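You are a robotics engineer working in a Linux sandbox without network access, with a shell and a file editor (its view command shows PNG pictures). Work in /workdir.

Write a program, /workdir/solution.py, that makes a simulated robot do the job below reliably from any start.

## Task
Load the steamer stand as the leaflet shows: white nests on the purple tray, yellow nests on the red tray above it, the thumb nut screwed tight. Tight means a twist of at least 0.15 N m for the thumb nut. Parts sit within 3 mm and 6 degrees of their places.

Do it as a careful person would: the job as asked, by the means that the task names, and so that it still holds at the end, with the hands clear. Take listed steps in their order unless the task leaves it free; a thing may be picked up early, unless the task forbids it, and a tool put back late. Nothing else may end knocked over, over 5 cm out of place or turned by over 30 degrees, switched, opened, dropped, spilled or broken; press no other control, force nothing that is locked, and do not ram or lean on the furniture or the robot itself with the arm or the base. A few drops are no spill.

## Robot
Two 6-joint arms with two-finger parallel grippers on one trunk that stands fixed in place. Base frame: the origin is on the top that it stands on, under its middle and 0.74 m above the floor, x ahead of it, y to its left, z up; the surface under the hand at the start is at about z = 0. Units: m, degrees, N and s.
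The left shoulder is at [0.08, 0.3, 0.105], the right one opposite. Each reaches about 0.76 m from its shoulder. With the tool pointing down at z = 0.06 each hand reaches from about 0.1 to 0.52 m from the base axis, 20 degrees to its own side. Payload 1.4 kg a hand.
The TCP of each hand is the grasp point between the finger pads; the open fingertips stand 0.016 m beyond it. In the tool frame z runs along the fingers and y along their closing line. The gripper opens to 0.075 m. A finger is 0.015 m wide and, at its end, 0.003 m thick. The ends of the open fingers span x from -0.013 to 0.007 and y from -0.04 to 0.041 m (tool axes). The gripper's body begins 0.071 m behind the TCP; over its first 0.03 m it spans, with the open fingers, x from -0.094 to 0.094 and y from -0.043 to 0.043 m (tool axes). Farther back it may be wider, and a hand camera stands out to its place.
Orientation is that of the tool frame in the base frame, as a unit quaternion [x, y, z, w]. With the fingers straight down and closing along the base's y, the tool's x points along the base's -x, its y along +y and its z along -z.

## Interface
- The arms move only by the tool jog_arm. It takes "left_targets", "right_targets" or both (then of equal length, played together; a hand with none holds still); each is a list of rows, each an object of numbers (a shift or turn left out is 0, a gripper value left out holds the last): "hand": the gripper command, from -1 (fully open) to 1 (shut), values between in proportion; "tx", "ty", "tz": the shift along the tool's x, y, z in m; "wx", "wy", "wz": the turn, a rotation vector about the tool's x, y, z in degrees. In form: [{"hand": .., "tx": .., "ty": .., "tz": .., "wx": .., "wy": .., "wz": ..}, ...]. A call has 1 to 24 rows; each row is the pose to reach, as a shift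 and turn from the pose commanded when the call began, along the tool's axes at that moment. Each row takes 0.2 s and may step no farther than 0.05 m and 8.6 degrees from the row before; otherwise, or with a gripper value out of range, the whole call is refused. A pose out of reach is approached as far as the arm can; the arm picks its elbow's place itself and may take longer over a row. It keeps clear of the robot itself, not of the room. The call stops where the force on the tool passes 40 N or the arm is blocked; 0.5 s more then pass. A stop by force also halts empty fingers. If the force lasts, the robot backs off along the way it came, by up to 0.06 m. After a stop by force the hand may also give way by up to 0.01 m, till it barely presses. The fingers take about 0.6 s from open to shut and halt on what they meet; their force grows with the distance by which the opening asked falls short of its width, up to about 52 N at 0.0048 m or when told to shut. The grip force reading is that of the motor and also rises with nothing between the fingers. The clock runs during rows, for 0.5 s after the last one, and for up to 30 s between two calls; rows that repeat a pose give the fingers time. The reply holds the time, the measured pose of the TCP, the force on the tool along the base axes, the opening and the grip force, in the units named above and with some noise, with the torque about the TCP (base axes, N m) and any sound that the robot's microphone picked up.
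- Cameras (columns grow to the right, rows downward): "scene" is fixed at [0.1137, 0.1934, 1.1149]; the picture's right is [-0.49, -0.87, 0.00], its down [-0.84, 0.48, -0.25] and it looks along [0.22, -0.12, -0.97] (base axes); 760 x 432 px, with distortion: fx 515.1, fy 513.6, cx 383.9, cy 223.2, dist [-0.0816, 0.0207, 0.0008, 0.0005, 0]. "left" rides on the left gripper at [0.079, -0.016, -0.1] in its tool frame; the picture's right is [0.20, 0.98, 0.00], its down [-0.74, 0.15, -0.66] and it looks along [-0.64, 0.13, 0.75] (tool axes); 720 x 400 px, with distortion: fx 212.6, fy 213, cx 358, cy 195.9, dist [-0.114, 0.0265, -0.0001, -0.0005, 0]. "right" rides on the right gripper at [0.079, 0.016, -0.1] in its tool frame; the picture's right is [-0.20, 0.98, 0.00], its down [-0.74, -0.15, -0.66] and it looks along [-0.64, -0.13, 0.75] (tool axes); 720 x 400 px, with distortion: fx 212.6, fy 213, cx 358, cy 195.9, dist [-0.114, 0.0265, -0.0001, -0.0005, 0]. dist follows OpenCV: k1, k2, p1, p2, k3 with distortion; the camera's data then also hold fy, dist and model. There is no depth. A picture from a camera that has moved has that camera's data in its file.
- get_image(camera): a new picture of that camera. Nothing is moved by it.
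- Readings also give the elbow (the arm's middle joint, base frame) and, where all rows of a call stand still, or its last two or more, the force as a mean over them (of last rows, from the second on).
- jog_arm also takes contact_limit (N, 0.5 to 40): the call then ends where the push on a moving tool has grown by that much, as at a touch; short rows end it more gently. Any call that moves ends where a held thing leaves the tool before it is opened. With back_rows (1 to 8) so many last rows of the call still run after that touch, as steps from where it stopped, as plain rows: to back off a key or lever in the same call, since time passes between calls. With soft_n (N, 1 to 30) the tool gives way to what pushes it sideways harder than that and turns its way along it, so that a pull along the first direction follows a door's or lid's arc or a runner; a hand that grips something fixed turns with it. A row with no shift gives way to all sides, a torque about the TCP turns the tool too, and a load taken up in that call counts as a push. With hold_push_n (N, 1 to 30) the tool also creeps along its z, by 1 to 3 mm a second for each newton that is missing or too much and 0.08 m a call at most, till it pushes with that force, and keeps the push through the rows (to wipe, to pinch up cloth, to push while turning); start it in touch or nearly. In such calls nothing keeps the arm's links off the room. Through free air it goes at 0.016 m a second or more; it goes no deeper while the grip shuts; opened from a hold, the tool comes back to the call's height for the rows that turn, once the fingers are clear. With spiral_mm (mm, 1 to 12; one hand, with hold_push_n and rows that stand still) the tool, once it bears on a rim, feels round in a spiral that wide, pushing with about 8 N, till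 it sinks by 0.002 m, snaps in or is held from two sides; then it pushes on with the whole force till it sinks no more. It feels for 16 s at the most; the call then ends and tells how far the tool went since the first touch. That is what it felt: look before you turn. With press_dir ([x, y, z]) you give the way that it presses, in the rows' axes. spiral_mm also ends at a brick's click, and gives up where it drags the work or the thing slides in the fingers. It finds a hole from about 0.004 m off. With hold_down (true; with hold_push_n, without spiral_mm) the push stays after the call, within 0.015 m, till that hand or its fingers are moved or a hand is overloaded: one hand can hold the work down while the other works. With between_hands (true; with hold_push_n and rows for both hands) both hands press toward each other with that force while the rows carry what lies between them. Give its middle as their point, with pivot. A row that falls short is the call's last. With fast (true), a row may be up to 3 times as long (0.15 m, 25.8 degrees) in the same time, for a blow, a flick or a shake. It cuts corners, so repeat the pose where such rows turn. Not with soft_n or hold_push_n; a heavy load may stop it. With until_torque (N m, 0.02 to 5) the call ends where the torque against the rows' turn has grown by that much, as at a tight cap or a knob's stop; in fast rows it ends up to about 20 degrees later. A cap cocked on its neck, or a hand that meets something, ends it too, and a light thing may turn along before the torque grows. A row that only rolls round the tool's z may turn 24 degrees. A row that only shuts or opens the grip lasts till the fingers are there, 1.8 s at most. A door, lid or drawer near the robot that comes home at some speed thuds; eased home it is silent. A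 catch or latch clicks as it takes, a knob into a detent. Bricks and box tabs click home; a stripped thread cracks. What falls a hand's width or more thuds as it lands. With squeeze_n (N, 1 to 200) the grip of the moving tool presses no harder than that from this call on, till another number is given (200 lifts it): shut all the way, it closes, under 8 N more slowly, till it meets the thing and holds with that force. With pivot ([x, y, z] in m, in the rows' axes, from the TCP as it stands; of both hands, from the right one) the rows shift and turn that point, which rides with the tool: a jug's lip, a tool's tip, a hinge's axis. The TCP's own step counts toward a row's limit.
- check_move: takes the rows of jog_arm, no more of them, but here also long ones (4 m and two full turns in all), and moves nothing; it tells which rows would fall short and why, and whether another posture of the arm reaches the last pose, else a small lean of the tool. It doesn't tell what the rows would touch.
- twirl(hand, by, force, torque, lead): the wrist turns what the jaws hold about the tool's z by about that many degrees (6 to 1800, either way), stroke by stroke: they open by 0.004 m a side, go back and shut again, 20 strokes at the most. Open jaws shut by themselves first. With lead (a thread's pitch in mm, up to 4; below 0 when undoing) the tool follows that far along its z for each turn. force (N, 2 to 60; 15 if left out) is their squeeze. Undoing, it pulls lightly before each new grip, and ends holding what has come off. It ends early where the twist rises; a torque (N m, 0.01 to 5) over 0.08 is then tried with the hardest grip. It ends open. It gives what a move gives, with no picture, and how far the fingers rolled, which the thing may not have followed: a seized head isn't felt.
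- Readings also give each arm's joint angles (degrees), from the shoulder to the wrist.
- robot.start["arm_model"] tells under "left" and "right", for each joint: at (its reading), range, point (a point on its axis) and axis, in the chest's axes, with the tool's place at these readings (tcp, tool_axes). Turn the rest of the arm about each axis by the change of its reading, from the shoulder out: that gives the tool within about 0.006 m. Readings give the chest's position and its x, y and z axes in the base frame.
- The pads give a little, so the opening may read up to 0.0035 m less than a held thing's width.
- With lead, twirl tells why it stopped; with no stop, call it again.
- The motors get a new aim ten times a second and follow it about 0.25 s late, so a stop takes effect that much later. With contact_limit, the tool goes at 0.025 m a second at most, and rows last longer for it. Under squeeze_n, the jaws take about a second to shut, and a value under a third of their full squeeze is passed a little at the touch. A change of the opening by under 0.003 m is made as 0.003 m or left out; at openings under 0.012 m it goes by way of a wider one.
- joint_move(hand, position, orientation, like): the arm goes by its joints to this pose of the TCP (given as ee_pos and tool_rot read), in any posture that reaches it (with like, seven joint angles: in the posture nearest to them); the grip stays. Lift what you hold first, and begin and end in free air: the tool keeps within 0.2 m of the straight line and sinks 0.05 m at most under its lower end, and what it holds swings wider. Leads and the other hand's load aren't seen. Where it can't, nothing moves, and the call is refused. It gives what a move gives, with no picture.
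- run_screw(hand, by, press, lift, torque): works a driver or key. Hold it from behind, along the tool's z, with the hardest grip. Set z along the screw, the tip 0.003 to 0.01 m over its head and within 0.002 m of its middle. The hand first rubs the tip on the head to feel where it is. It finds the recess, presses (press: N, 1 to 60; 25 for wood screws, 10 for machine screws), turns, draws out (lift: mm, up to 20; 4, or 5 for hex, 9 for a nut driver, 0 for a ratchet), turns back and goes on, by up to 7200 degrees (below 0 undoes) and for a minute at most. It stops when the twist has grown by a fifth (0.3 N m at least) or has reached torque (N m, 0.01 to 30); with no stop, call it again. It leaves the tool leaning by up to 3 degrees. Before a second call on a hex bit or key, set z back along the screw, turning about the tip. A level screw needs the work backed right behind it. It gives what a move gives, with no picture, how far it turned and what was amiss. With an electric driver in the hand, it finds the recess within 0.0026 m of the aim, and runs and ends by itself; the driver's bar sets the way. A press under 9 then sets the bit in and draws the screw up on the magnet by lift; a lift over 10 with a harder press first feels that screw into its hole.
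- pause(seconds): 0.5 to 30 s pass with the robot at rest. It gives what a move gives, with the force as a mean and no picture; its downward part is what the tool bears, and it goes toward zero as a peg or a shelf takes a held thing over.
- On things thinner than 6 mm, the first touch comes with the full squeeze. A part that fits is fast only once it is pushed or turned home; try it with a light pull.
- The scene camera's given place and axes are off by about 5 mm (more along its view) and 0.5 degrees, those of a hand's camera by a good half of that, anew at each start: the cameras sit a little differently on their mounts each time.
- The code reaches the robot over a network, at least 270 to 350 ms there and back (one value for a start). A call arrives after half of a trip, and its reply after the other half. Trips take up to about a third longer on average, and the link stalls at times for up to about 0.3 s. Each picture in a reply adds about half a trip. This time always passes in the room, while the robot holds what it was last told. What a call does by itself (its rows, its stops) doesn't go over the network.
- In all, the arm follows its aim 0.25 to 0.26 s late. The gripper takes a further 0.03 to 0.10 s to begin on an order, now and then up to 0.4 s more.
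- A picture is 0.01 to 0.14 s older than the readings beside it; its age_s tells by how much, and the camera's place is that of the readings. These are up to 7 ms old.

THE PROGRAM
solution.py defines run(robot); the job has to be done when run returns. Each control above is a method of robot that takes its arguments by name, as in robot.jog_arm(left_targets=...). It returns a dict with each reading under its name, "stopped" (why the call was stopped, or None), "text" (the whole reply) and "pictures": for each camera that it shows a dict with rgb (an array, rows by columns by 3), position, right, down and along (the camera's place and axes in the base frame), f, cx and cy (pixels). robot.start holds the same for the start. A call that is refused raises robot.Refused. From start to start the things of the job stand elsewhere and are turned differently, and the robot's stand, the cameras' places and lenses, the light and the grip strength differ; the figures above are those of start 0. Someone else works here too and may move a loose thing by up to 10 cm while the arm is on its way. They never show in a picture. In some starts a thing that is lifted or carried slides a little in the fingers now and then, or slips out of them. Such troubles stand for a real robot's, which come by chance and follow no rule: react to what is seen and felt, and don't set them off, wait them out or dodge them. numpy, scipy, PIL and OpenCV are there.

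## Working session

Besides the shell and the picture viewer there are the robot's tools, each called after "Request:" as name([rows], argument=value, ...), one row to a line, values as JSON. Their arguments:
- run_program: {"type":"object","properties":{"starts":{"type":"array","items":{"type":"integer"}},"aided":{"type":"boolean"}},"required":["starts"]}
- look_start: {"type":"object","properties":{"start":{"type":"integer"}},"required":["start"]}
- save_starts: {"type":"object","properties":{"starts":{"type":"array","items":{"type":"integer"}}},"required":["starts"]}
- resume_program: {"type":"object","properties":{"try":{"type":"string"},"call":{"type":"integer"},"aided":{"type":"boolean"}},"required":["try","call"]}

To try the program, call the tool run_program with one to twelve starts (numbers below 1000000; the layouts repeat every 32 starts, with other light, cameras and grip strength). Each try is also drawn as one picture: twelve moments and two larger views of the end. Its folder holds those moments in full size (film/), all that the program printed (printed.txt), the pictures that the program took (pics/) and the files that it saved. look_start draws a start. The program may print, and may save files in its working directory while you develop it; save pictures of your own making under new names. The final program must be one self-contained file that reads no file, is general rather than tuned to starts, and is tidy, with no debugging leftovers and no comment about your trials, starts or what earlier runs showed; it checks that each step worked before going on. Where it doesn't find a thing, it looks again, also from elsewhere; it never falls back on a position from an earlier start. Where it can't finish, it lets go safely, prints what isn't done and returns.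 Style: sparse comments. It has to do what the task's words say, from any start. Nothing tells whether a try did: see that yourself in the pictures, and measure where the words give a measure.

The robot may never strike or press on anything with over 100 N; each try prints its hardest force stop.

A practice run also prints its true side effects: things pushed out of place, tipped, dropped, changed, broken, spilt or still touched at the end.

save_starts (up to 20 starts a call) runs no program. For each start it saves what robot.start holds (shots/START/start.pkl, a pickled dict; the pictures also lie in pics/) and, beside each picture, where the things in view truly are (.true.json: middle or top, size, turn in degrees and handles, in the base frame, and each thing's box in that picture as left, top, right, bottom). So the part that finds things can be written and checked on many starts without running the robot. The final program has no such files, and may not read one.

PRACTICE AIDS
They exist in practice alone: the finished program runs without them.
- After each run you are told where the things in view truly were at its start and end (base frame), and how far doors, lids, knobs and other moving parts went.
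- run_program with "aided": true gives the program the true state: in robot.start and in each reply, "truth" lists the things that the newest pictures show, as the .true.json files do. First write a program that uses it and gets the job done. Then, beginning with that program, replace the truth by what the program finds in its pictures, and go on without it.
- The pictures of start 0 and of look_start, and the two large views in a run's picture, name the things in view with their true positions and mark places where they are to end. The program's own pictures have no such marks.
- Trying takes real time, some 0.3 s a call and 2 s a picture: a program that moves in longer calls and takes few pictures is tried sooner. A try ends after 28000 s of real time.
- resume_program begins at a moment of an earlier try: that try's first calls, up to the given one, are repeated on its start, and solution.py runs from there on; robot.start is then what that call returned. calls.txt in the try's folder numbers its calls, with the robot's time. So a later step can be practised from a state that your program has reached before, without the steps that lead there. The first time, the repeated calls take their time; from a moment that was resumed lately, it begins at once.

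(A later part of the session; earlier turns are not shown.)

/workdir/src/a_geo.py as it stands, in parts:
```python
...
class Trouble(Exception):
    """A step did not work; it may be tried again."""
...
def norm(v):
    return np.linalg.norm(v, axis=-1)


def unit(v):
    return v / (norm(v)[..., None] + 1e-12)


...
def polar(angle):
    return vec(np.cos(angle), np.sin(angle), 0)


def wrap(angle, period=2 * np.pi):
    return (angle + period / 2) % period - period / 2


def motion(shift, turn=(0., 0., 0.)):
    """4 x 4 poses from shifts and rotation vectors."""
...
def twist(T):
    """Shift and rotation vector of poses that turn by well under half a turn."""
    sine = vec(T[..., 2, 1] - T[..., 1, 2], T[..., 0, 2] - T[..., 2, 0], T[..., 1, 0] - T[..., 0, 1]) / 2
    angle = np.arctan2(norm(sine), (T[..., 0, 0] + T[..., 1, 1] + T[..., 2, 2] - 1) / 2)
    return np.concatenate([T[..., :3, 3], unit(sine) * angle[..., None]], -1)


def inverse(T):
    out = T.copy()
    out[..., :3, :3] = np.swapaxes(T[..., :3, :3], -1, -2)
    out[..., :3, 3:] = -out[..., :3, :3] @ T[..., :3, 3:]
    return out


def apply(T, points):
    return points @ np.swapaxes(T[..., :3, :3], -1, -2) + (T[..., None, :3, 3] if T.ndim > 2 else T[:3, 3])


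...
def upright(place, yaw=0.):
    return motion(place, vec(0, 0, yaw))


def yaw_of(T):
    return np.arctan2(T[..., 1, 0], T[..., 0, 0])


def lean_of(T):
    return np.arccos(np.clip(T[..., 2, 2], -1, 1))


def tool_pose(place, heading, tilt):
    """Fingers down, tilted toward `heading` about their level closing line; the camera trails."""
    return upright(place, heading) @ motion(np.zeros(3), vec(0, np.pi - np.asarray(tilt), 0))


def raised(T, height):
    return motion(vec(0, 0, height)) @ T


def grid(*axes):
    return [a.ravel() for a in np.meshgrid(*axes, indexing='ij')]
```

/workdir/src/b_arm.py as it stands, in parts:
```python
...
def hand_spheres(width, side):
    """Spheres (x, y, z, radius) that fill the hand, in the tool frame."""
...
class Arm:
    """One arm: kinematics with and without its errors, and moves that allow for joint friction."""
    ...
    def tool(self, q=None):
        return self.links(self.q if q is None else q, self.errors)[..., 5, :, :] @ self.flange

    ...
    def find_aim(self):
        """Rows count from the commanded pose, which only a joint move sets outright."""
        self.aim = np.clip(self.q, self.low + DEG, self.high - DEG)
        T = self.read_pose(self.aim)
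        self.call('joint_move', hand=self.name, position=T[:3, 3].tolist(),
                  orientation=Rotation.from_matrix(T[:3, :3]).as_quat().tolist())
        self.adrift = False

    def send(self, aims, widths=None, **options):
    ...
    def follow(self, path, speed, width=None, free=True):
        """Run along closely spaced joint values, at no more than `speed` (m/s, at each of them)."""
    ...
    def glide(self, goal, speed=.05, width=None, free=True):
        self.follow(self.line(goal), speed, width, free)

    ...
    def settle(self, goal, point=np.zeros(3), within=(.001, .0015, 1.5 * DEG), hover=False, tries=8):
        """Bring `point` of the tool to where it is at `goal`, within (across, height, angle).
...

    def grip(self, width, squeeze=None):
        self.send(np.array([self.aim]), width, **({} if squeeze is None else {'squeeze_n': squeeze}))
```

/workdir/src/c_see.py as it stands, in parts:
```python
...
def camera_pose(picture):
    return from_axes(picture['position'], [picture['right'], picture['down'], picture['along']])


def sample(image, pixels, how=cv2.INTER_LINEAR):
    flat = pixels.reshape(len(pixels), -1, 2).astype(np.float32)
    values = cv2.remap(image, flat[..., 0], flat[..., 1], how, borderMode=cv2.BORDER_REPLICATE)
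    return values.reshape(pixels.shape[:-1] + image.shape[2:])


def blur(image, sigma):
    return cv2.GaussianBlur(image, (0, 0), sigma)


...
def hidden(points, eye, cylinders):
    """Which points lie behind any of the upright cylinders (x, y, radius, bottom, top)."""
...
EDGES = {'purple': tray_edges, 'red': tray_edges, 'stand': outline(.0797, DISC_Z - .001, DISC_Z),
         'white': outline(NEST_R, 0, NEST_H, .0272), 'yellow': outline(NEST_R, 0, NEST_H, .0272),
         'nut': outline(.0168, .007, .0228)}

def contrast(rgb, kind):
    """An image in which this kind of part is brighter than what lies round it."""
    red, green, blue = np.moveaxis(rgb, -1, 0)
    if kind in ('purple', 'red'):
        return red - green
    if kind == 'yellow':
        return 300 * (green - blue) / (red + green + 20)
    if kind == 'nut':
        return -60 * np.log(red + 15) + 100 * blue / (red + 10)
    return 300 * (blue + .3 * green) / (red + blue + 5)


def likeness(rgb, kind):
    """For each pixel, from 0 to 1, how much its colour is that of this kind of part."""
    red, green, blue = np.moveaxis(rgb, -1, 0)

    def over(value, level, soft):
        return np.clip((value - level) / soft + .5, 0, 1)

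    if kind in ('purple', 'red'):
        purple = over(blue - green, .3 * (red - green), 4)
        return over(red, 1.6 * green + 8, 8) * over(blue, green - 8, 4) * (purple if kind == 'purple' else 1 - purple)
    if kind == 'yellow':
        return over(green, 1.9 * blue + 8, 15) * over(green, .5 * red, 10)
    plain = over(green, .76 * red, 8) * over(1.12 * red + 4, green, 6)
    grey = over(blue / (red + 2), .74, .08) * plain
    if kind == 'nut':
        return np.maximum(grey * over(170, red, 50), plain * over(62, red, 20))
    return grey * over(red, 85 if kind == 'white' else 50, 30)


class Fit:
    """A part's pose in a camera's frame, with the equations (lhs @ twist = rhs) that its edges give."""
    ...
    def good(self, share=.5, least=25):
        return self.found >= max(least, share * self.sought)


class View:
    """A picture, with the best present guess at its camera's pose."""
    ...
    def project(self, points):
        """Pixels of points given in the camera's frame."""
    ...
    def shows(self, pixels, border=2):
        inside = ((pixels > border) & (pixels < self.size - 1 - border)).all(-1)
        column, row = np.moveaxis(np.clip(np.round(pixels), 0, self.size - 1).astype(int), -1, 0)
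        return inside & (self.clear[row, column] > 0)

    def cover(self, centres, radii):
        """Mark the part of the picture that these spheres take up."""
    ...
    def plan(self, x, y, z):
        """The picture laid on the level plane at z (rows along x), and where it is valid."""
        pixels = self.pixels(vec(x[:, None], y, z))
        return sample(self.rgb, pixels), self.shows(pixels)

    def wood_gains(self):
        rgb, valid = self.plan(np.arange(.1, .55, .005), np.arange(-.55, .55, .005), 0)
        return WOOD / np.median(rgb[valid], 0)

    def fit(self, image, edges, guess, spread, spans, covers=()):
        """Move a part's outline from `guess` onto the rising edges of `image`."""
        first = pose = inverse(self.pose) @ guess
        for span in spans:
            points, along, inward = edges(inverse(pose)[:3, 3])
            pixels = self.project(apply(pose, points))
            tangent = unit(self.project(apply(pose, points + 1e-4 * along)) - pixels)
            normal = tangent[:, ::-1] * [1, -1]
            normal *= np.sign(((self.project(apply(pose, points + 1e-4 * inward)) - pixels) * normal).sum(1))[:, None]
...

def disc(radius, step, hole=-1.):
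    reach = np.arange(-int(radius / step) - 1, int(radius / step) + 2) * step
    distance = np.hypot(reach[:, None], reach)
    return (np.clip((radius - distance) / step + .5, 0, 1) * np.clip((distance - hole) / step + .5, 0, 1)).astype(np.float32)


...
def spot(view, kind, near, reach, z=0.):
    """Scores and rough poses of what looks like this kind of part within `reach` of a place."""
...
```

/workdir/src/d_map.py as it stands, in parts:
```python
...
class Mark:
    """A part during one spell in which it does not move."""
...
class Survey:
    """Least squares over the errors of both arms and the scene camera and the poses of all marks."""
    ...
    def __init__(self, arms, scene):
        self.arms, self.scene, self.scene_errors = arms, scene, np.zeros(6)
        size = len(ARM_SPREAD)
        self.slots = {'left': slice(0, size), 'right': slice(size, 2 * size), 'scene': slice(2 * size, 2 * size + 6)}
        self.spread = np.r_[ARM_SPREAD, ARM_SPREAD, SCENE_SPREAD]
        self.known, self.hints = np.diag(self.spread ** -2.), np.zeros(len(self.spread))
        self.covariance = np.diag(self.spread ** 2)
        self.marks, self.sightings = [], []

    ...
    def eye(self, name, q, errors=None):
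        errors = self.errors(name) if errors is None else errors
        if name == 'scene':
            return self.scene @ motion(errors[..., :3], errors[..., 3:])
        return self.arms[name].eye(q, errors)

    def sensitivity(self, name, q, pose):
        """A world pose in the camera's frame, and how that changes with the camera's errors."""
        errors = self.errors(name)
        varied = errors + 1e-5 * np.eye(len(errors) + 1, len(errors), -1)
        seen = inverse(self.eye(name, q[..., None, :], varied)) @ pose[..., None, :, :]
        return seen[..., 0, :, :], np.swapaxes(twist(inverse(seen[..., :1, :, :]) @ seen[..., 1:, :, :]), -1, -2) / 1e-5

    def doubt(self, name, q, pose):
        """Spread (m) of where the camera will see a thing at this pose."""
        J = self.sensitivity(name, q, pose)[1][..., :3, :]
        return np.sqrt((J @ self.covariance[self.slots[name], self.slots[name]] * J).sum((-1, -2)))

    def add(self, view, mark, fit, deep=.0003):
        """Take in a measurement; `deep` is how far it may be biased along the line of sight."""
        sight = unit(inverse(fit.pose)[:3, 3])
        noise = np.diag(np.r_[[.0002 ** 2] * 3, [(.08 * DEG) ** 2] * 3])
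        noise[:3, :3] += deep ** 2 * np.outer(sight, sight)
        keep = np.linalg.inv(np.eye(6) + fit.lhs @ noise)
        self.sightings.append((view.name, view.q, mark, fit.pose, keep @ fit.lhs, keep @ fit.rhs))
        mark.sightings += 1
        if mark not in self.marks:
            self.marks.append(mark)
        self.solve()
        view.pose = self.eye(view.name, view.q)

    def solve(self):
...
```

```bash
cd /workdir/src; python - <<'E'
s=open('c_see.py').read()
i=s.index('def contrast('); j=s.index('def likeness')
s=s[:i]+'''# A colour mix in which each kind is brighter than its surround, and how far inside (px) its edge then shows.
MIXES = {'purple': ((1, -1, 0), 0), 'red': ((1, -1, 0), 0), 'stand': ((-1, 0, 1.5), .15),
         'white': ((-1, .3, 1.1), 0), 'yellow': ((0, 1, -1.4), .6), 'nut': ((-1, 0, 0), .4)}


'''+s[j:]
i=s.index('    def fit('); j=s.index('def disc(')
s=s[:i]+'''    def edge_shifts(self, image, pixels, tangent, normal, span):
        """How far along each normal the image rises most steeply, and how steeply."""
        offsets = np.arange(-span - 2, span + 2.01, .25)
        strip = pixels[:, None, None] + offsets[:, None, None] * normal[:, None, None]
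        profile = sample(image, strip + np.array([-.8, 0, .8])[:, None] * tangent[:, None, None], cv2.INTER_CUBIC)
        slope = np.gradient(cv2.GaussianBlur(profile.mean(-1), (13, 1), 2.2), .25, axis=1)
        peak = 8 + (slope * np.exp(-.25 * (offsets / span) ** 2))[:, 8:-8].argmax(1)
        height = slope[np.arange(len(peak)), peak]
        weight = (slope - .6 * height[:, None]).clip(0) * (np.abs(offsets - offsets[peak, None]) < 2)
        return weight @ offsets / (weight.sum(1) + 1e-9), height

    def fit(self, kind, guess, spread, spans, covers=()):
        """Move a part's outline from `guess` onto its edges in the picture."""
        mix, inset = MIXES[kind]
        image = self.rgb @ np.array(mix, np.float32)
        prior = np.r_[spread, .25] ** -2.
        first = pose = inverse(self.pose) @ guess
        for span in spans:
            points, along, inward = EDGES[kind](inverse(pose)[:3, 3])
            pixels = self.project(apply(pose, points))
            tangent = unit(self.project(apply(pose, points + 1e-4 * along)) - pixels)
            normal = tangent[:, ::-1] * [1, -1]
            normal *= np.sign(((self.project(apply(pose, points + 1e-4 * inward)) - pixels) * normal).sum(1))[:, None]
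            sought = self.shows(pixels + 2 * normal) & self.shows(pixels - 2 * normal)
            sought &= ~hidden(apply(self.pose @ pose, points), self.pose[:3, 3], covers)
            shift, height = self.edge_shifts(image, pixels + inset * normal, tangent, normal, span)
            use = sought & (height > 2) & (np.abs(shift) < span)
            moved = self.project(apply(pose @ motion(1e-5 * np.eye(6)[:, :3], 1e-5 * np.eye(6)[:, 3:]), points))
            J, shift = np.c_[((moved - pixels) * normal).sum(-1).T / 1e-5, np.ones(len(points))][use], shift[use]
            pull, step = np.r_[twist(inverse(pose) @ first), 0] * prior, np.zeros(7)
            for softness in np.array([2, 1, .5, .3, .3]) * span:
                trust = (1 + ((shift - J @ step) / softness) ** 2) ** -2. / .45 ** 2
                lhs, rhs = J.T * trust @ J, J.T * trust @ shift
                step = np.linalg.solve(lhs + np.diag(prior), rhs + pull)
            pose = pose @ motion(step[:3], step[3:6])
        blend = lhs[:6, 6] / (lhs[6, 6] + prior[6])
        lhs, rhs = lhs[:6, :6] - np.outer(blend, lhs[6, :6]), rhs[:6] - blend * rhs[6]
        return Fit(pose, lhs, rhs - lhs @ step[:6], int((np.abs(shift - J @ step) < .7).sum()), int(sought.sum()))


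'''+s[j:]
open('c_see.py','w').write(s)
s=open('d_map.py').read()
s=s.replace('''        """Spread (m) of where the camera will see a thing at this pose."""
        J = self.sensitivity(name, q, pose)[1][..., :3, :]
        return np.sqrt((J @ self.covariance[self.slots[name], self.slots[name]] * J).sum((-1, -2)))''','''        """Spread of the pose in which the camera will see a thing that stands at `pose`."""
        J = self.sensitivity(name, q, pose)[1]
        return np.sqrt((J @ self.covariance[self.slots[name], self.slots[name]] * J).sum(-1))''')
open('d_map.py','w').write(s)
E
cat > e_room.py <<'E'


# ---------------------------------------------------------------- clearance and routes

RADII = {'purple': TRAY_R, 'red': TRAY_R, 'stand': DISC_R, 'white': NEST_R, 'yellow': NEST_R, 'nut': NUT_R}
SHAPES = {'stand': [(DISC_R, DISC_Z), (.0085, .128), (STUD_R, STUD_Z)], 'nut': [(NUT_R, NUT_H)],
          **dict.fromkeys(('purple', 'red'), [(TRAY_R, .012), (HUB_R, TRAY_H)]),
          **dict.fromkeys(('white', 'yellow'), [(NEST_R, NEST_H)])}
MAP_X, MAP_Y, MAP_STEP = np.arange(-.2, .95, .005), np.arange(-1, 1, .005), .005


class Part:
    def __init__(self, kind, pose):
        self.kind, self.pose, self.mark = kind, pose, None
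        self.radius, self.is_tray = RADII[kind], kind in ('purple', 'red')
        self.level, self.placed, self.held = pose[2, 3], False, None

    @property
    def place(self):
        return self.pose[:3, 3]

    def cylinders(self):
        x, y, z = self.place
        return [(x, y, radius, z, z + height) for radius, height in SHAPES[self.kind]]

    def spheres(self, held):
        """Spheres round the part when it has the pose `held` in the tool frame."""
        r = .007 if self.is_tray else .009
        count = int(self.radius * 500) + 4
        centres = (self.radius - r) * polar(np.arange(count) * 2 * np.pi / count) + r * UP
        if self.is_tray:
            centres = np.vstack([centres, centres[::3] * [.55, .55, 1]])
        return np.c_[apply(held, centres), np.full(len(centres), r)]


def gap_to(centres, radii, cylinder):
    x, y, radius, bottom, top = cylinder
    side = np.hypot(centres[..., 0] - x, centres[..., 1] - y) - radius
    over = np.maximum(centres[..., 2] - top, bottom - centres[..., 2])
    return np.hypot(side.clip(0), over.clip(0)) + np.maximum(side, over).clip(None, 0) - radii


def signed_distance(mask):
    inside, outside = (cv2.distanceTransform(m.astype(np.uint8), cv2.DIST_L2, 3).clip(0, 200) for m in (mask, ~mask))
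    return (outside - inside) * MAP_STEP


def looked_up(field, points):
    rows = np.clip((points[..., 0] - MAP_X[0]) / MAP_STEP + .5, 0, len(MAP_X) - 1).astype(int)
    columns = np.clip((points[..., 1] - MAP_Y[0]) / MAP_STEP + .5, 0, len(MAP_Y) - 1).astype(int)
    return field[rows, columns]


class Room:
    """What the arms must keep clear of."""

    def __init__(self, arms):
        self.arms, self.parts = arms, []
        self.mapped, self.odd, self.paper = np.zeros((3, len(MAP_X), len(MAP_Y)), bool)
        self.clutter = self.leaflets = np.ones(self.odd.shape, np.float32)

    def chart(self, view):
        """Note what is neither table nor part: leaflets are tall, the rest is of unknown height."""
        rgb, valid = view.plan(MAP_X, MAP_Y, 0)
        red, green, blue = np.moveaxis(blur(rgb, .8) + 2, -1, 0)
        odd = (np.abs(green / red - .85) > .1) | (np.abs(blue / red - .6) > .14) | (red < 50) | (red > 225)
        cells = vec(MAP_X[:, None], MAP_Y, 0)
        free = ~hidden(cells.reshape(-1, 3), view.pose[:3, 3], [
            (x, y, radius + .02, 0, top) for part in self.parts for x, y, radius, _, top in part.cylinders()]
        ).reshape(odd.shape)
        new = valid & free & ~self.mapped
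        self.odd, self.mapped = np.where(new, odd, self.odd & (odd | ~valid | ~free)), self.mapped | new
        self.paper = np.where(new, (blue > .74 * red) & (red > 110) & (cells[..., 0] > .3), self.paper) & self.odd
        small = cv2.morphologyEx(self.odd.astype(np.uint8), cv2.MORPH_OPEN, np.ones((3, 3), np.uint8))
        self.clutter = signed_distance(small > 0)
        count, labels = cv2.connectedComponents(cv2.morphologyEx(small, cv2.MORPH_OPEN, np.ones((9, 9), np.uint8)))
        sheets = [i for i in range(1, count) if self.paper[labels == i].sum() * MAP_STEP ** 2 > .015]
        self.leaflets = signed_distance(np.isin(labels, sheets) & (cells[..., 0] > .3))

    def obstacles(self, arm, without=()):
        found = [c for part in self.parts if part.held is None and part not in without for c in part.cylinders()]
        other = self.arms['left' if arm.name == 'right' else 'right']
        centres, radii = other.spheres(other.q)
        big = radii > .02
        found += [(x, y, r + .015, z - r - .015, z + r + .015) for (x, y, z), r in zip(centres[big], radii[big])]
        x, y, z = other.tool()[:3, 3]
        return found + [(x, y, .07, z - .04, z + .08), (0, 0, .05, 0, 2), (*other.base[:2], .06, 0, .16)]

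    def clearance(self, arm, q, width=None, load=None, without=(), table=0.):
        """Least gap (m) at each posture; the gap to the table counts as wider by `table`."""
        centres, radii = arm.spheres(q, width, load)
        height = centres[..., 2]
        gap = (height - radii + table).min(-1)
        low, high = centres.min(-2) - .1, centres.max(-2) + .1
        for cylinder in self.obstacles(arm, without):
            x, y, radius, bottom, top = cylinder
            near = (low < [x + radius, y + radius, top]).all(-1) & (high > [x - radius, y - radius, bottom]).all(-1)
            if near.any():
                gap[near] = np.minimum(gap[near], gap_to(centres[near], radii, cylinder).min(-1))
        hand, reach = centres[..., :-15, :], radii[:-15]
        gap = np.minimum(gap, gap_to(hand, reach, (*arm.base[:2], .058, 0, .15)).min(-1))
        upper = norm(hand[..., ::3, None, :] - centres[..., None, -7:, :]) - reach[::3, None] - .042
        camera = norm(centres[..., len(hand_spheres(0, 1)) - 1, None, :] - centres[..., -14:, :]) - .065
        gap = np.minimum(gap, np.minimum(upper.min((-1, -2)), camera.min(-1)))
        leaning = centres - .27 * height[..., None] * unit(centres * [1, 1, 0])
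        gap = np.minimum(gap, (np.maximum(looked_up(self.leaflets, leaning), height - .28) - radii).min(-1))
        beside = looked_up(self.clutter, centres)
        return np.minimum(gap, (np.maximum(beside, height - .11) - radii).min(-1).clip(.009))

    def route(self, arm, goal, width):
        """Closely spaced joint values from the arm's posture to `goal`, and the clearance along them."""
        part = arm.load
        load = None if part is None else part.spheres(part.held)
        ends = np.array([arm.q, goal])
        nodes = np.vstack([ends, self.waypoints(arm, ends)])

        def judge(Q):
            gap = self.clearance(arm, Q, width, load, table=-.02 if part is None else 0)
            T = arm.tool(Q)
            strain = 1 + ((.035 - gap).clip(0) / .009) ** 2
            if part is not None:
                strain += (lean_of(T @ part.held) / (8 * DEG)) ** 2 + 8 * T[:, 2, 3]
            return gap, strain

        gaps, strains = judge(nodes)
        least = min(.006, gaps[:2].min() - .002)
        keep = (gaps > max(least, .008)) | (np.arange(len(nodes)) < 2)
        nodes, strains = nodes[keep], strains[keep]
        span = (np.abs(nodes[:, None] - nodes) * [.4, .4, .3, .25, .2, .1]).max(-1)
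        costs = span * np.minimum(strains[:, None], strains) + .03
        legs = {}
        for _ in range(250):
            stops = cheapest(costs)
            fresh = [leg for leg in zip(stops, stops[1:]) if leg not in legs]
            if not fresh:
                break
            for a, b in fresh:
                Q = np.linspace(nodes[a], nodes[b], 3 + int(span[a, b] / .006))
                gap, strain = judge(Q)
                legs[a, b], legs[b, a] = (Q, gap), (Q[::-1], gap[::-1])
                costs[a, b] = costs[b, a] = span[a, b] * strain.mean() + .03 if gap.min() > least else np.inf
        else:
            stops = cheapest(np.where([[(a, b) in legs for b in range(len(nodes))] for a in range(len(nodes))], costs, np.inf))
        if not stops:
            raise Trouble(f'no clear way for the {arm.name} arm')
        path, gap = (np.concatenate([legs[leg][i][:-1] for leg in zip(stops, stops[1:])]) for i in (0, 1))
        gap[np.cumsum([0] + [len(legs[leg][1]) - 1 for leg in zip(stops, stops[1:-1])])] *= .4
        return np.vstack([path, goal]), np.r_[gap, 0]

    def waypoints(self, arm, ends):
        """Postures above, behind and between the two ends of a route."""
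        T = arm.tool(ends)
        headings = np.arctan2(-T[:, 0, 1], T[:, 1, 1])
        tilts = np.arctan2((T[:, :3, 2] * polar(headings)).sum(1), -T[:, 2, 2])
        out = T[:, :3, 3] * [1, 1, 0] - arm.base
        bearings = np.arctan2(out[:, 1], out[:, 0])
        rolls = wrap(headings - bearings)
        end, lift, back, more = grid([0, 1], [.03, .07, .13], [0, .07], [0, 15 * DEG])
        above = tool_pose(T[end, :3, 3] + lift[:, None] * UP - back[:, None] * unit(out[end]), headings[end], tilts[end] + more)
        share, reach, height, aside = np.random.default_rng(0).uniform([-.2, .16, .07, -.25], [1.2, .5, .27, .25], (150, 4)).T
        bearing, part = np.interp(share, [0, 1], bearings) + aside, share.clip(0, 1)
        tilt = np.interp(part, [0, 1], tilts)
        tilt = np.maximum(tilt, (height - .15) * 3 + (reach - .3).clip(0) * 1.8) if arm.load is None or not arm.load.is_tray else tilt
        between = tool_pose(arm.base + reach[:, None] * polar(bearing) + height[:, None] * UP,
                            bearing + np.interp(part, [0, 1], rolls) * (np.arange(150) % 3 > 0), tilt)
        q, reached = arm.solve(np.vstack([above, between]))
        return q[reached][:90]


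def cheapest(costs):
    """The cheapest chain of nodes from the first to the second, or an empty list."""
    total, before = costs[0].copy(), np.zeros(len(costs), int)
    total[0] = 0
    for _ in range(5):
        through = total[:, None] + costs
        better = through.min(0) < total
        before, total = np.where(better, through.argmin(0), before), np.minimum(through.min(0), total)
    stops = [1] if np.isfinite(total[1]) else []
    while stops and stops[0] != 0:
        stops.insert(0, int(before[stops[0]]))
    return stops
E
cat > f_eyes.py <<'E'


# ---------------------------------------------------------------- finding things

WANTED = {'stand': 1, 'purple': 1, 'red': 1, 'white': 4, 'yellow': 4, 'nut': 1}
TABLE_MIDDLE = np.array([.3, 0, 0])


class Cell:
    """The robot with what it knows of the table: looking, measuring and getting about."""

    def __init__(self, robot):
        self.robot = robot
        self.arms = {name: Arm(robot, name) for name in ('left', 'right')}
        self.survey = Survey(self.arms, camera_pose(robot.start['pictures']['scene']))
        self.room = Room(self.arms)
        self.parts = self.room.parts
        self.gains, self.false_alarms, self.dice = {}, [], np.random.default_rng(0)

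    def all_of(self, kind, placed=None):
        return [part for part in self.parts if part.kind == kind and placed in (None, part.placed)]

    def other(self, arm):
        return self.arms['left' if arm.name == 'right' else 'right']

    def look(self, name):
        picture = self.robot.get_image(camera=name)['pictures'][name]
        q = np.zeros(6)
        if name != 'scene':
            arm = self.arms[name]
            q = arm.q = arm.solve(camera_pose(picture) @ inverse(arm.mount), arm.q, False, -DEG)[0]
        view = View(name, picture, q, self.survey.eye(name, q))
        for arm in self.arms.values():
            centres, radii = arm.spheres(arm.q)
            view.cover(centres, radii + (.001 if arm.name == name else .012))
            view.cover(arm.base + vec(0, np.linspace(-.08, .08, 5), 0), [.05] * 5)
        if name not in self.gains:
            self.gains[name] = view.wood_gains().astype(np.float32)
        view.rgb *= self.gains[name]
        return view

    def covers(self, part):
        """Cylinders that may hide the edges of this part."""
        found = [(x, y, radius + .001, bottom, top + .001) for other in self.parts if other is not part
                 for x, y, radius, bottom, top in other.cylinders() if top > part.place[2] + FLOOR_Z + .003]
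        if part.is_tray or part.kind == 'stand':
            x, y, radius, bottom, top = part.cylinders()[1]
            found.append((x, y, radius + .002, bottom, top))
        return found

    def match(self, view, part, guess, spans):
        """A good fit of the part's outline, starting from `guess`, or None."""
        doubt = self.survey.doubt(view.name, view.q, guess)
        spread = np.r_[.015, .015, 2 * doubt[2] + .001, 2 * doubt[3:5] + .5 * DEG, .1 if part.is_tray else .001]
        before, part.pose = part.pose, guess
        fit = view.fit(part.kind, guess, spread, spans, self.covers(part))
        part.pose = before
        miss = twist(inverse(guess) @ view.pose @ fit.pose)
        sound = fit.good(.55, 60) if part.is_tray else fit.good(.55, 28)
        note('match', view.name, part.kind, fit.found, fit.sought, miss[:3] * 1000, miss[3:] / DEG, sound)  #D
        return fit if sound and (np.abs(miss) < 3 * spread).all() else None

    def measure(self, view, part, reach=.14):
        """Find the part in the view, near where it was. Gives how far off it was, or None."""
        fit = self.match(view, part, part.pose, (4, 3, 2, 2)) if part.placed else None
        if fit is None:
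            rivals = [other.place for other in self.all_of(part.kind) if other is not part and other.held is None]
            guesses = [pose for score, pose in spot(view, part.kind, part.place, reach, part.level) if score > .3
                       and all(norm(pose[:3, 3] - rival) > part.radius for rival in rivals)]
            for guess in sorted(guesses, key=lambda pose: norm(pose[:3, 3] - part.place))[:3]:
                turn = wrap(yaw_of(guess) - yaw_of(part.pose), np.pi / 2) if part.is_tray else 0
                guess = upright(guess[:3, 3], yaw_of(part.pose) + turn)
                fit = self.match(view, part, guess, (3, 2, 2) if view.name == 'scene' else (7, 5, 3, 2, 2))
                if fit:
                    break
        if fit is None:
            return None
        seen = view.pose @ fit.pose
        off = norm((seen - part.pose)[:2, 3])
        slack = .003 + 4 * self.survey.doubt(view.name, view.q, seen)[2]
        if part.mark is None or norm((seen - part.mark.pose)[:2, 3]) > slack:
            part.mark = Mark(seen, part.level)
        self.survey.add(view, part.mark, fit, .01 if view.name == 'scene' else .0003)
        for other in self.parts:
            if other.mark is not None and other.held is None:
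                other.pose = other.mark.pose
        note('measured', view.name, part.kind, 'off %.1f' % (off * 1000), 'sightings', part.mark.sightings, against_truth(self, part))  #D
        return off

    def scan(self, view):
        """Add the likeliest finds in this view for the parts that are still missing."""
        for kind, count in WANTED.items():
            if len(self.all_of(kind)) == count:
                continue
            for score, pose in spot(view, kind, TABLE_MIDDLE, .75):
                place, part = pose[:3, 3], Part(kind, pose)
                reach = min(norm(place - arm.base) for arm in self.arms.values())
                taken = any(norm((place - other.place)[:2]) < other.radius + part.radius - .012 for other in self.parts)
                doubted = any(kind == k and norm(place - p) < .03 for k, p in self.false_alarms)
                enough = score > {'stand': .6, 'purple': .25, 'red': .25}.get(kind, .45)
                if (enough and .09 < reach < .7 and place[0] > .03 and not taken and not doubted
                        and len(self.all_of(kind)) < count):
                    self.parts.append(part)
                    note('found', view.name, kind, '%.2f' % score, against_truth(self, part))  #D

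    def travel(self, arm, goal, width=None):
        if arm.adrift:
            arm.find_aim()
        if norm(goal - arm.q) > .5 * DEG:
            path, gap = self.room.route(arm, goal, arm.width if width is None else max(width, arm.width))
            note('travel', arm.name, len(path), 'gap %.1f' % (gap[1:-1].min() * 1000))  #D
            arm.follow(path, np.clip(.02 + 5 * gap, .04, .19), width)

    def parking(self, arm, bearing=95):
        bearing *= arm.side * DEG
        return arm.solve(tool_pose(arm.base + .24 * polar(bearing) + .27 * UP, bearing, 35 * DEG))[0]

    def park(self, arm):
        self.travel(arm, self.parking(arm), WIDE_OPEN)

    def rise(self):
        """Take both hands straight up from where they start, and out of the scene camera's way."""
        for arm in self.arms.values():
            arm.find_aim()
            place = arm.tool()[:3, 3]
            out = unit(place * [1, 1, 0] - arm.base)
            heading = np.arctan2(out[1], out[0])
            arm.glide(tool_pose(place * [1, 1, 0] + .02 * out + .25 * UP, heading, 28 * DEG), .12, WIDE_OPEN)
            arm.follow(np.linspace(arm.q, self.parking(arm), 60), .22)

    def viewpoints(self, arm, target, near=.17, far=.27, count=400):
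        """Clear postures from which the hand camera has the target in free sight."""
        bearing = np.arctan2(*(target - arm.base)[1::-1])
        turn, tilt, roll, down, aside, distance = self.dice.uniform(
            [-1, -.1, -.6, .15, -.3, near], [1, .8, .6, .5, .3, far], (count, 6)).T
        T = tool_pose(np.zeros(3), bearing + turn, tilt) @ upright(np.zeros(3), roll)
        sight = apply(arm.mount, unit(vec(aside, -down - .15, 1)) * distance[:, None])
        T[:, :3, 3] = target - (T[:, :3, :3] @ sight[..., None])[..., 0]
        q, reached = arm.solve(T, margin=6 * DEG)
        q = q[reached & (T[:, 2, 3] > .09)]
        if not len(q):
            return q
        q = q[self.room.clearance(arm, q, WIDE_OPEN) > .03]
        blockers = [c for c in self.room.obstacles(arm) if norm(target[:2] - c[:2]) > .01]
        return q[[not hidden(target[None] + .01 * UP, eye, blockers)[0] for eye in arm.eye(q)[:, :3, 3]]] if len(q) else q

    def calibrate(self, arm):
        """Look at the trays from the postures about which least is known."""
        trays, done = self.all_of('purple') + self.all_of('red'), 0
        for _ in range(12):
            best = None
            for tray in trays:
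                q = self.viewpoints(arm, tray.place)
                if len(q):
                    doubt = self.survey.novelty(arm.name, q, tray.pose) / (1 + .4 * np.abs(q - arm.q).max(1))
                    if best is None or doubt.max() > best[0]:
                        best = doubt.max(), q[doubt.argmax()]
            if best is None:
                break
            self.travel(arm, best[1], WIDE_OPEN)
            arm.rest()
            view = self.look(arm.name)
            seen = [self.measure(view, tray) for tray in trays if self.in_sight(view, tray, .36)]
            done += any(off is not None for off in seen)
            if done == 6:
                return
        raise Trouble(f'the {arm.name} camera did not see the trays')

    def in_sight(self, view, part, within):
        return norm(part.place - view.pose[:3, 3]) < within and view.shows(view.pixels(part.place), 40)
E
python - <<'E'
s=open('/workdir/src/d_map.py').read()
s=s.replace('''    def add(self''','''    def novelty(self, name, q, pose):
        """How much a sighting from each of these postures would tell that is not yet known."""
        J = self.sensitivity(name, q, pose)[1] / np.repeat([.0005, .15 * DEG], 3)[:, None]
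        slot = self.slots[name]
        return np.linalg.slogdet(np.eye(6) + J @ self.given_marks[slot, slot] @ np.swapaxes(J, -1, -2))[1]

    def add(self''')
s=s.replace("self.covariance = np.diag(self.spread ** 2)","self.covariance = self.given_marks = np.diag(self.spread ** 2)")
s+='''        self.given_marks = np.linalg.inv(lhs[:count, :count])
'''
open('/workdir/src/d_map.py','w').write(s)
s=open('/workdir/src/b_arm.py').read()
s=s.replace('''    def grip(self''','''    def rest(self):
        self.send(np.array([self.slack(self.q)]))

    def grip(self''')
open('/workdir/src/b_arm.py','w').write(s)
E
cd ..; cat > dev/debug.py <<'E'


# ---- development only
import pickle, time, os, traceback
np.set_printoptions(suppress=True, linewidth=200, precision=2)
DEV = {'truth': {}, 'log': [], 'notes': [], 't': 0.}
TRUE_NAMES = {'white': 'white n', 'yellow': 'yellow n', 'nut': 'thumb', 'stand': 'steamer stand', 'purple': 'purple l', 'red': 'red l'}


def note(*words):
    DEV['notes'].append('%6.1f #%d ' % (DEV['t'], len(DEV['log'])) + ' '.join(str(w) for w in words))


def true_of(kind, place):
    L = [t for t in DEV['truth'].get('now', []) if t['name'].startswith(TRUE_NAMES[kind])]
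    return min(L, key=lambda t: norm(np.array(t['centre'])[:2] - place[:2])) if L else None


def against_truth(cell, part):
    t = true_of(part.kind, part.place)
    if t is None:
        return ''
    h = SHAPES[part.kind][-1][1] / 2
    return 'TRUE %s err %s yaw %.0f/%.0f tilt %s' % (t['centre'], (apply(part.pose, h * UP) - t['centre']) * 1000, t['yaw'], yaw_of(part.pose) / DEG, t.get('tilt'))


class Spy:
    def __init__(self, robot):
        self.inner, self.start, self.Refused = robot, robot.start, robot.Refused

    def __getattr__(self, name):
        if name.startswith('__') or name == 'inner':
            raise AttributeError(name)

        def call(**k):
            r = getattr(self.inner, name)(**k)
            DEV['t'] = r.get('t', DEV['t'])
            if r.get('truth'):
                DEV['truth']['now'] = r['truth']
            slim = dict(r)
            if r.get('pictures'):
                slim['pictures'] = {c: {**p, 'rgb': cv2.imencode('.png', p['rgb'])[1]} for c, p in r['pictures'].items()}
            DEV['log'].append((name, k, slim))
            extra = {a: b for a, b in r.items() if not a.startswith(('left_', 'right_', 'chest', 'left joints', 'right joints')) and a not in ('text', 'truth', 'pictures', 't', 'taken') and b}
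            if extra:
                note('  !', name, extra)
            return r
        return call


def checkpoint(cell, name):
    robots = cell.robot
    cell.robot = None
    for arm in cell.arms.values():
        arm.robot = None
    pickle.dump(dump_state(cell), open('state_%s.pkl' % name, 'wb'))
    cell.robot = robots
    for arm in cell.arms.values():
        arm.robot = robots
    note('CHECKPOINT', name, 'after call', len(DEV['log']))


class Keeper(pickle.Pickler):
    def reducer_override(self, obj):
        if isinstance(obj, type) and globals().get(obj.__name__) is obj and obj.__name__ in KEPT:
            return (eval, ('__import__("builtins").KEPT_CLASSES["%s"]' % obj.__name__,))
        return NotImplemented


KEPT = ('Arm', 'Cell', 'Job', 'Part', 'Mark', 'Survey', 'Room', 'View', 'Fit')


def dump_state(cell):
    import io
    f = io.BytesIO()
    Keeper(f).dump(cell)
    return f.getvalue()


def restore(path, robot):
    import builtins
    builtins.KEPT_CLASSES = {k: globals().get(k) for k in KEPT}
    cell = pickle.loads(pickle.load(open(path, 'rb')))
    cell.robot = robot
    for arm in cell.arms.values():
        arm.robot = robot
    return cell


def spied(body):
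    def run(robot):
        spy = Spy(robot)
        try:
            body(spy)
        except BaseException:
            note(traceback.format_exc())
            print(traceback.format_exc()[-600:])
        open('notes.txt', 'w').write('\n'.join(DEV['notes']) + '\n')
        pickle.dump((robot.start, DEV['log']), open('log.pkl', 'wb'))
    return run
E
cat > dev/build.py <<'E'
import glob,sys,re
src=''.join(open(f).read() for f in sorted(glob.glob('/workdir/src/[a-y]_*.py')))
if sys.argv[1]=='final':
    src=''.join(l for l in src.splitlines(True) if not l.rstrip().endswith('#D'))
else:
    src+=open('/workdir/dev/debug.py').read()
    if sys.argv[1]!='dev': src+='\n\n'+open(sys.argv[1]).read()
    src+='\n\nrun = spied(run)\n'
open('/workdir/solution.py','w').write(src); compile(src,'solution.py','exec')
E
cat > dev/x1.py <<'E'
def run(robot):
    cell = Cell(robot)
    cell.rise()
    view = cell.look('scene')
    cell.scan(view); cell.room.chart(view)
    for tray in cell.all_of('purple') + cell.all_of('red'):
        cell.measure(view, tray)
    for arm in cell.arms.values():
        cell.calibrate(arm)
        for i in range(3):
            q = cell.viewpoints(arm, np.array([.4, .3 * arm.side, 0]))[0]
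            cell.travel(arm, q); goal = arm.tool(q)
            note('after travel', (arm.q - q) / DEG, (arm.tool() - goal)[:3, 3] * 1000)
            goal = raised(goal, -.02)
            arm.glide(goal); note('after glide', (arm.tool() - goal)[:3, 3] * 1000)
            for k in range(6):
                w = arm.settle(goal, within=(.0005, .001, 1.5 * DEG), hover=i == 1, tries=1)
                note('  settle', '%.1f' % w, (arm.tool() - goal)[:3, 3] * 1000, arm.drag.ravel() / DEG)
                if w < 1: break
        cell.park(arm)
    checkpoint(cell, 'end')
E
sed -i "s#^np.set_printoptions.*#exec(open('/workdir/dev/debug.py').read())#" dev/lib.py
python dev/build.py dev/x1.py
```

```text
(no output)
```

Request:
run_program(starts=[3,14], aided=true)

```text
start 3: the program ran to its end; ended at 212 s after 89 calls; force stops 0; side effects: none; picture: runs/010_start3/film.png
truly, at the start (base frame, m): steamer stand middle [0.345, 0.07, 0.074], turned -90.0 degrees; purple lined steaming tray middle [0.251, 0.308, 0.025], turned -27.0 degrees; white noodle nest middle [0.483, 0.11, 0.009], turned 53.0 degrees; white noodle nest middle [0.459, 0.221, 0.009], turned 120.0 degrees; white noodle nest middle [0.465, 0.353, 0.009], turned 58.0 degrees; white noodle nest middle [0.584, 0.4, 0.009], turned 173.0 degrees; red lined steaming tray middle [0.24, -0.141, 0.025], turned -173.0 degrees; yellow noodle nest middle [0.506, 0.017, 0.009], turned 91.0 degrees; yellow noodle nest middle [0.474, -0.115, 0.009], turned 114.0 degrees; yellow noodle nest middle [0.606, -0.196, 0.009], turned -67.0 degrees; yellow noodle nest middle [0.421, -0.214, 0.009], turned 101.0 degrees; thumb nut middle [0.215, 0.052, 0.012], turned 29.0 degrees; plunger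 cap middle [0.375, 0.51, 0.011], turned 90.0 degrees; stiff dough ball middle [0.265, 0.545, 0.023], turned 90.0 degrees; plunger peg middle [0.375, 0.585, 0.053], turned 90.0 degrees; steamer leaflet middle [0.674, 0.107, 0.133], turned -92.0 degrees
truly, at the end (base frame, m): steamer stand middle [0.345, 0.07, 0.074], turned -90.0 degrees; purple lined steaming tray middle [0.251, 0.308, 0.025], turned -27.0 degrees; white noodle nest middle [0.483, 0.11, 0.009], turned 53.0 degrees; white noodle nest middle [0.459, 0.221, 0.009], turned 120.0 degrees; white noodle nest middle [0.465, 0.353, 0.009], turned 58.0 degrees; white noodle nest middle [0.584, 0.4, 0.009], turned 173.0 degrees; red lined steaming tray middle [0.24, -0.141, 0.025], turned -173.0 degrees; yellow noodle nest middle [0.506, 0.017, 0.009], turned 91.0 degrees; yellow noodle nest middle [0.474, -0.115, 0.009], turned 114.0 degrees; yellow noodle nest middle [0.606, -0.196, 0.009], turned -67.0 degrees; yellow noodle nest middle [0.421, -0.214, 0.009], turned 101.0 degrees; thumb nut middle [0.215, 0.052, 0.012], turned 29.0 degrees; stiff dough ball middle [0.265, 0.545, 0.023], turned 90.0 degrees; stiff dough ball middle [0.265, 0.605, 0.023], turned 90.0 degrees; stiff dough ball middle [0.265, 0.665, 0.023], turned 90.0 degrees; plunger peg middle [0.375, 0.585, 0.053], turned 90.0 degrees

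start 14: the program ran to its end; ended at 197 s after 85 calls; force stops 0; side effects: none; picture: runs/010_start14/film.png
truly, at the start (base frame, m): steamer stand middle [0.365, -0.232, 0.074], turned -91.0 degrees; purple lined steaming tray middle [0.21, 0.034, 0.025], turned 133.0 degrees; white noodle nest middle [0.495, -0.18, 0.009], turned 90.0 degrees; white noodle nest middle [0.496, -0.081, 0.009], turned 131.0 degrees; white noodle nest middle [0.416, 0.088, 0.009], turned 35.0 degrees; white noodle nest middle [0.596, 0.119, 0.009], turned -166.0 degrees; red lined steaming tray middle [0.228, -0.504, 0.025], turned 19.0 degrees; yellow noodle nest middle [0.507, -0.279, 0.009], turned -20.0 degrees; yellow noodle nest middle [0.629, -0.586, 0.009], turned -131.0 degrees; yellow noodle nest middle [0.467, -0.418, 0.009], turned 92.0 degrees; yellow noodle nest middle [0.432, -0.575, 0.009], turned 91.0 degrees; thumb nut middle [0.225, -0.287, 0.012], turned -121.0 degrees; plunger peg middle [0.375, 0.285, 0.053], turned 90.0 degrees; plunger cap middle [0.375, 0.21, 0.011], turned 90.0 degrees; knurled collar middle [0.375, 0.375, 0.007], turned 90.0 degrees; pale plunger bar middle [0.485, 0.34, 0.008], turned -91.0 degrees
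truly, at the end (base frame, m): steamer stand middle [0.365, -0.232, 0.074], turned -91.0 degrees; purple lined steaming tray middle [0.21, 0.034, 0.025], turned 133.0 degrees; white noodle nest middle [0.495, -0.18, 0.009], turned 90.0 degrees; white noodle nest middle [0.496, -0.081, 0.009], turned 131.0 degrees; white noodle nest middle [0.416, 0.088, 0.009], turned 35.0 degrees; white noodle nest middle [0.596, 0.119, 0.009], turned -166.0 degrees; red lined steaming tray middle [0.228, -0.504, 0.025], turned 19.0 degrees; yellow noodle nest middle [0.507, -0.279, 0.009], turned -20.0 degrees; yellow noodle nest middle [0.629, -0.586, 0.009], turned -131.0 degrees; yellow noodle nest middle [0.467, -0.418, 0.009], turned 92.0 degrees; yellow noodle nest middle [0.432, -0.575, 0.009], turned 91.0 degrees; thumb nut middle [0.225, -0.287, 0.012], turned -121.0 degrees; six-sided die ring middle [0.27, 0.67, 0.018], turned -90.0 degrees; stiff dough ball middle [0.265, 0.365, 0.023], turned 90.0 degrees; stiff dough ball middle [0.265, 0.305, 0.023], turned 90.0 degrees
```

```bash
cd /workdir; grep -v match runs/010_start14/notes.txt | cut -c1-170
```

```text
  17.4 #7 found scene stand 1.00 TRUE [0.365, -0.232, 0.074] err [-5.  4.  0.] yaw -91/0 tilt 0
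  17.4 #7 found scene purple 0.65 TRUE [0.21, 0.034, 0.025] err [-2.  4.  0.] yaw 133/42 tilt 0
  17.4 #7 found scene red 0.60 TRUE [0.228, -0.504, 0.025] err [-2.  2.  0.] yaw 19/18 tilt 0
  17.4 #7 found scene white 0.94 TRUE [0.495, -0.18, 0.009] err [-5.  4.  0.] yaw 90/0 tilt 0
  17.4 #7 found scene white 0.92 TRUE [0.596, 0.119, 0.009] err [-4.  3.  0.] yaw -166/0 tilt 0
  17.4 #7 found scene white 0.92 TRUE [0.416, 0.088, 0.009] err [-6.  2.  0.] yaw 35/0 tilt 0
  17.4 #7 found scene white 0.89 TRUE [0.496, -0.081, 0.009] err [-4.  3.  0.] yaw 131/0 tilt 0
  17.4 #7 found scene yellow 1.00 TRUE [0.507, -0.279, 0.009] err [-5.  3.  0.] yaw -20/0 tilt 0
  17.4 #7 found scene yellow 1.00 TRUE [0.467, -0.418, 0.009] err [-5.  4.  0.] yaw 92/0 tilt 0
  17.4 #7 found scene yellow 1.00 TRUE [0.629, -0.586, 0.009] err [-5.  4.  0.] yaw -131/0 tilt 0
  17.4 #7 found scene yellow 0.99 TRUE [0.432, -0.575, 0.009] err [-4.  5.  0.] yaw 91/0 tilt 0
  17.4 #7 found scene nut 0.89 TRUE [0.225, -0.287, 0.012] err [-4.  2.  0.] yaw -121/0 tilt 0
  17.4 #7 measured scene purple off 2.0 sightings 1 TRUE [0.21, 0.034, 0.025] err [ 0.2  -4.29 -0.  ] yaw 133/43 tilt 0
  17.4 #7 measured scene red off 6.7 sightings 1 TRUE [0.228, -0.504, 0.025] err [ 2.67 -1.87  0.  ] yaw 19/19 tilt 0
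  17.4 #7 travel left 147 gap 18.0
  30.0 #11 measured left purple off 7.4 sightings 2 TRUE [0.21, 0.034, 0.025] err [ 5.76 -0.26  0.  ] yaw 133/43 tilt 0
  30.0 #11 travel left 64 gap 16.5
  40.1 #15 measured left purple off 7.9 sightings 3 TRUE [0.21, 0.034, 0.025] err [ 8.46 -2.01  0.  ] yaw 133/43 tilt 0
  40.1 #15 travel left 52 gap 37.5
  46.7 #18 measured left purple off 2.6 sightings 4 TRUE [0.21, 0.034, 0.025] err [ 7.59 -2.49  0.  ] yaw 133/43 tilt 0
  46.7 #18 travel left 43 gap 36.2
  52.8 #21 measured left purple off 0.6 sightings 5 TRUE [0.21, 0.034, 0.025] err [ 6.91 -2.53  0.01] yaw 133/43 tilt 0
  52.8 #21 travel left 13 gap 39.2
  57.1 #24 measured left purple off 0.8 sightings 6 TRUE [0.21, 0.034, 0.025] err [ 7.29 -2.41  0.  ] yaw 133/43 tilt 0
  57.1 #24 travel left 77 gap 16.5
  62.8 #27 measured left purple off 0.7 sightings 7 TRUE [0.21, 0.034, 0.025] err [ 7.03 -2.38 -0.  ] yaw 133/43 tilt 0
  62.8 #27 travel left 99 gap 17.2
  68.0 #28 after travel [-0.11  0.37  0.49 -0.21  0.12  0.46] [-1.17  0.75 -4.38]
  69.8 #29 after glide [ 0.82 -0.52 -1.23]
  71.5 #30   settle 2.1 [ 0.8  -0.65 -1.14] [0.47 0.88 0.73 0.67 0.66 0.26 0.4  1.09 0.91 0.86 0.69 0.43]
  73.2 #31   settle 1.1 [-0.4   0.34 -1.11] [0.47 0.88 0.73 0.66 0.63 0.42 0.4  1.09 0.91 0.86 0.69 0.43]
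  74.8 #32   settle 1.2 [-0.49  0.34 -1.11] [0.47 0.88 0.73 0.66 0.63 0.57 0.4  1.09 0.91 0.86 0.69 0.43]
  76.5 #33   settle 1.2 [-0.07 -0.04 -1.18] [0.47 0.88 0.73 0.66 0.63 0.48 0.4  1.09 0.91 0.86 0.69 0.43]
  78.2 #34   settle 1.2 [ 0.13 -0.25 -1.18] [0.47 0.88 0.73 0.66 0.63 0.48 0.4  1.09 0.91 0.86 0.69 0.52]
  79.8 #35   settle 1.1 [ 0.11  0.14 -1.11] [0.47 0.88 0.73 0.66 0.63 0.48 0.4  1.09 0.91 0.86 0.69 0.48]
  79.8 #35 travel left 42 gap 17.6
  85.2 #36 after travel [ 0.21 -0.02 -0.32  0.23  0.27  0.  ] [ 0.41 -0.27  1.35]
  87.1 #37 after glide [-0.41 -0.23 -2.51]
  88.8 #38   settle 0.6 [ 0.08  0.29 -2.4 ] [0.47 0.75 0.74 0.52 0.63 0.48 0.52 1.07 0.91 0.72 0.82 0.29]
  88.8 #38 travel left 10 gap 25.2
  91.7 #39 after travel [ 0.13 -0.24  0.29 -0.34  0.06  0.53] [-0.24 -0.65 -0.18]
  93.6 #40 after glide [-1.08 -0.67  0.48]
  95.2 #41   settle 1.6 [0.77 0.12 0.79] [0.39 0.89 0.68 0.72 0.59 0.39 0.56 0.93 1.08 0.64 0.82 0.62]
  96.9 #42   settle 0.8 [ 0.39 -0.09  0.66] [0.39 0.89 0.68 0.72 0.59 0.61 0.56 0.93 1.08 0.64 0.82 0.62]
  96.9 #42 travel left 88 gap 17.6
 106.7 #44 travel right 37 gap 44.9
 111.2 #47 measured right red off 13.2 sightings 2 TRUE [0.228, -0.504, 0.025] err [ 4.12 -2.41  0.  ] yaw 19/19 tilt 0
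 111.2 #47 travel right 45 gap 45.4
 116.4 #50 measured right red off 4.1 sightings 3 TRUE [0.228, -0.504, 0.025] err [ 0.89 -2.43  0.  ] yaw 19/19 tilt 0
 116.4 #50 travel right 104 gap 17.9
 128.1 #54 measured right purple off 8.8 sightings 8 TRUE [0.21, 0.034, 0.025] err [ 2.47 -1.81  0.04] yaw 133/43 tilt 0
 128.1 #54 travel right 33 gap 33.9
 134.2 #57 measured right purple off 1.2 sightings 9 TRUE [0.21, 0.034, 0.025] err [ 2.32 -2.26  0.05] yaw 133/43 tilt 0
 134.2 #57 travel right 180 gap 18.3
 146.9 #61 measured right red off 1.8 sightings 4 TRUE [0.228, -0.504, 0.025] err [-0.54 -3.36 -0.12] yaw 19/19 tilt 0
 146.9 #61 travel right 27 gap 48.2
 151.5 #64 measured right red off 1.5 sightings 5 TRUE [0.228, -0.504, 0.025] err [-0.58 -3.92 -0.12] yaw 19/19 tilt 0
 151.5 #64 travel right 61 gap 43.6
 155.7 #65 after travel [ 0.17 -0.41  0.32 -0.09  0.03  0.  ] [-0.91  1.06  0.58]
 157.6 #66 after glide [-1.13 -0.11 -0.27]
 159.2 #67   settle 1.7 [-0.84 -0.02 -0.17] [0.26 0.99 0.9  0.6  0.81 0.53 0.41 0.93 1.17 0.88 0.95 0.65]
 160.9 #68   settle 0.4 [ 0.06 -0.22 -0.08] [0.26 0.99 0.9  0.6  0.81 0.68 0.41 0.93 1.17 0.96 0.95 0.65]
 160.9 #68 travel right 34 gap 43.8
 163.7 #69 after travel [-0.07 -0.3  -0.22  0.01  0.01  0.13] [ 0.5  -0.39  2.6 ]
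 165.5 #70 after glide [-0.53 -0.31 -3.45]
 167.2 #71   settle 2.4 [ 1.32 -0.11 -3.59] [0.3  1.17 0.6  0.6  0.81 0.47 0.41 1.02 1.04 0.53 0.95 0.54]
 168.8 #72   settle 1.5 [ 0.83 -0.21 -3.48] [0.3  1.17 0.6  0.7  0.81 0.47 0.41 1.02 1.04 0.53 0.95 0.54]
 170.5 #73   settle 1.5 [ 0.34 -0.7  -3.77] [0.3  1.17 0.6  0.78 0.81 0.47 0.41 1.02 1.04 0.53 0.95 0.54]
 172.2 #74   settle 1.1 [ 0.54 -0.4  -3.78] [0.3  1.17 0.6  0.78 0.81 0.47 0.41 1.02 1.04 0.53 0.94 0.54]
 173.8 #75   settle 0.8 [ 0.53  0.09 -3.47] [0.3  1.17 0.6  0.78 0.81 0.34 0.41 1.02 1.04 0.53 0.94 0.54]
 173.8 #75 travel right 23 gap 32.9
 177.0 #76 after travel [-0.15  0.28 -0.13  0.17 -0.16  0.22] [-0.24 -0.32 -1.07]
 178.9 #77 after glide [ 0.39 -0.38 -1.55]
 180.5 #78   settle 1.1 [ 0.19 -0.08 -1.14] [0.41 0.9  0.82 0.78 0.76 0.39 0.41 1.4  1.04 0.71 0.84 0.64]
 182.2 #79   settle 1.1 [ 0.18 -0.08 -1.15] [0.41 0.9  0.82 0.78 0.76 0.45 0.41 1.4  1.04 0.71 0.84 0.64]
 183.9 #80   settle 1.1 [ 0.09  0.01 -1.14] [0.41 0.9  0.82 0.78 0.76 0.43 0.41 1.4  1.04 0.71 0.84 0.64]
 185.5 #81   settle 1.1 [ 0.08 -0.38 -1.15] [0.41 0.9  0.82 0.78 0.76 0.43 0.41 1.4  1.04 0.71 0.84 0.64]
 187.2 #82   settle 1.3 [ 0.29  0.23 -1.35] [0.41 0.9  0.82 0.78 0.76 0.43 0.41 1.4  1.04 0.71 0.7  0.64]
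 188.8 #83   settle 1.3 [ 0.29  0.23 -1.35] [0.41 0.9  0.82 0.78 0.76 0.43 0.41 1.4  1.04 0.71 0.7  0.73]
 188.8 #83 travel right 111 gap 28.8
 197.0 #85 CHECKPOINT end after call 85
```

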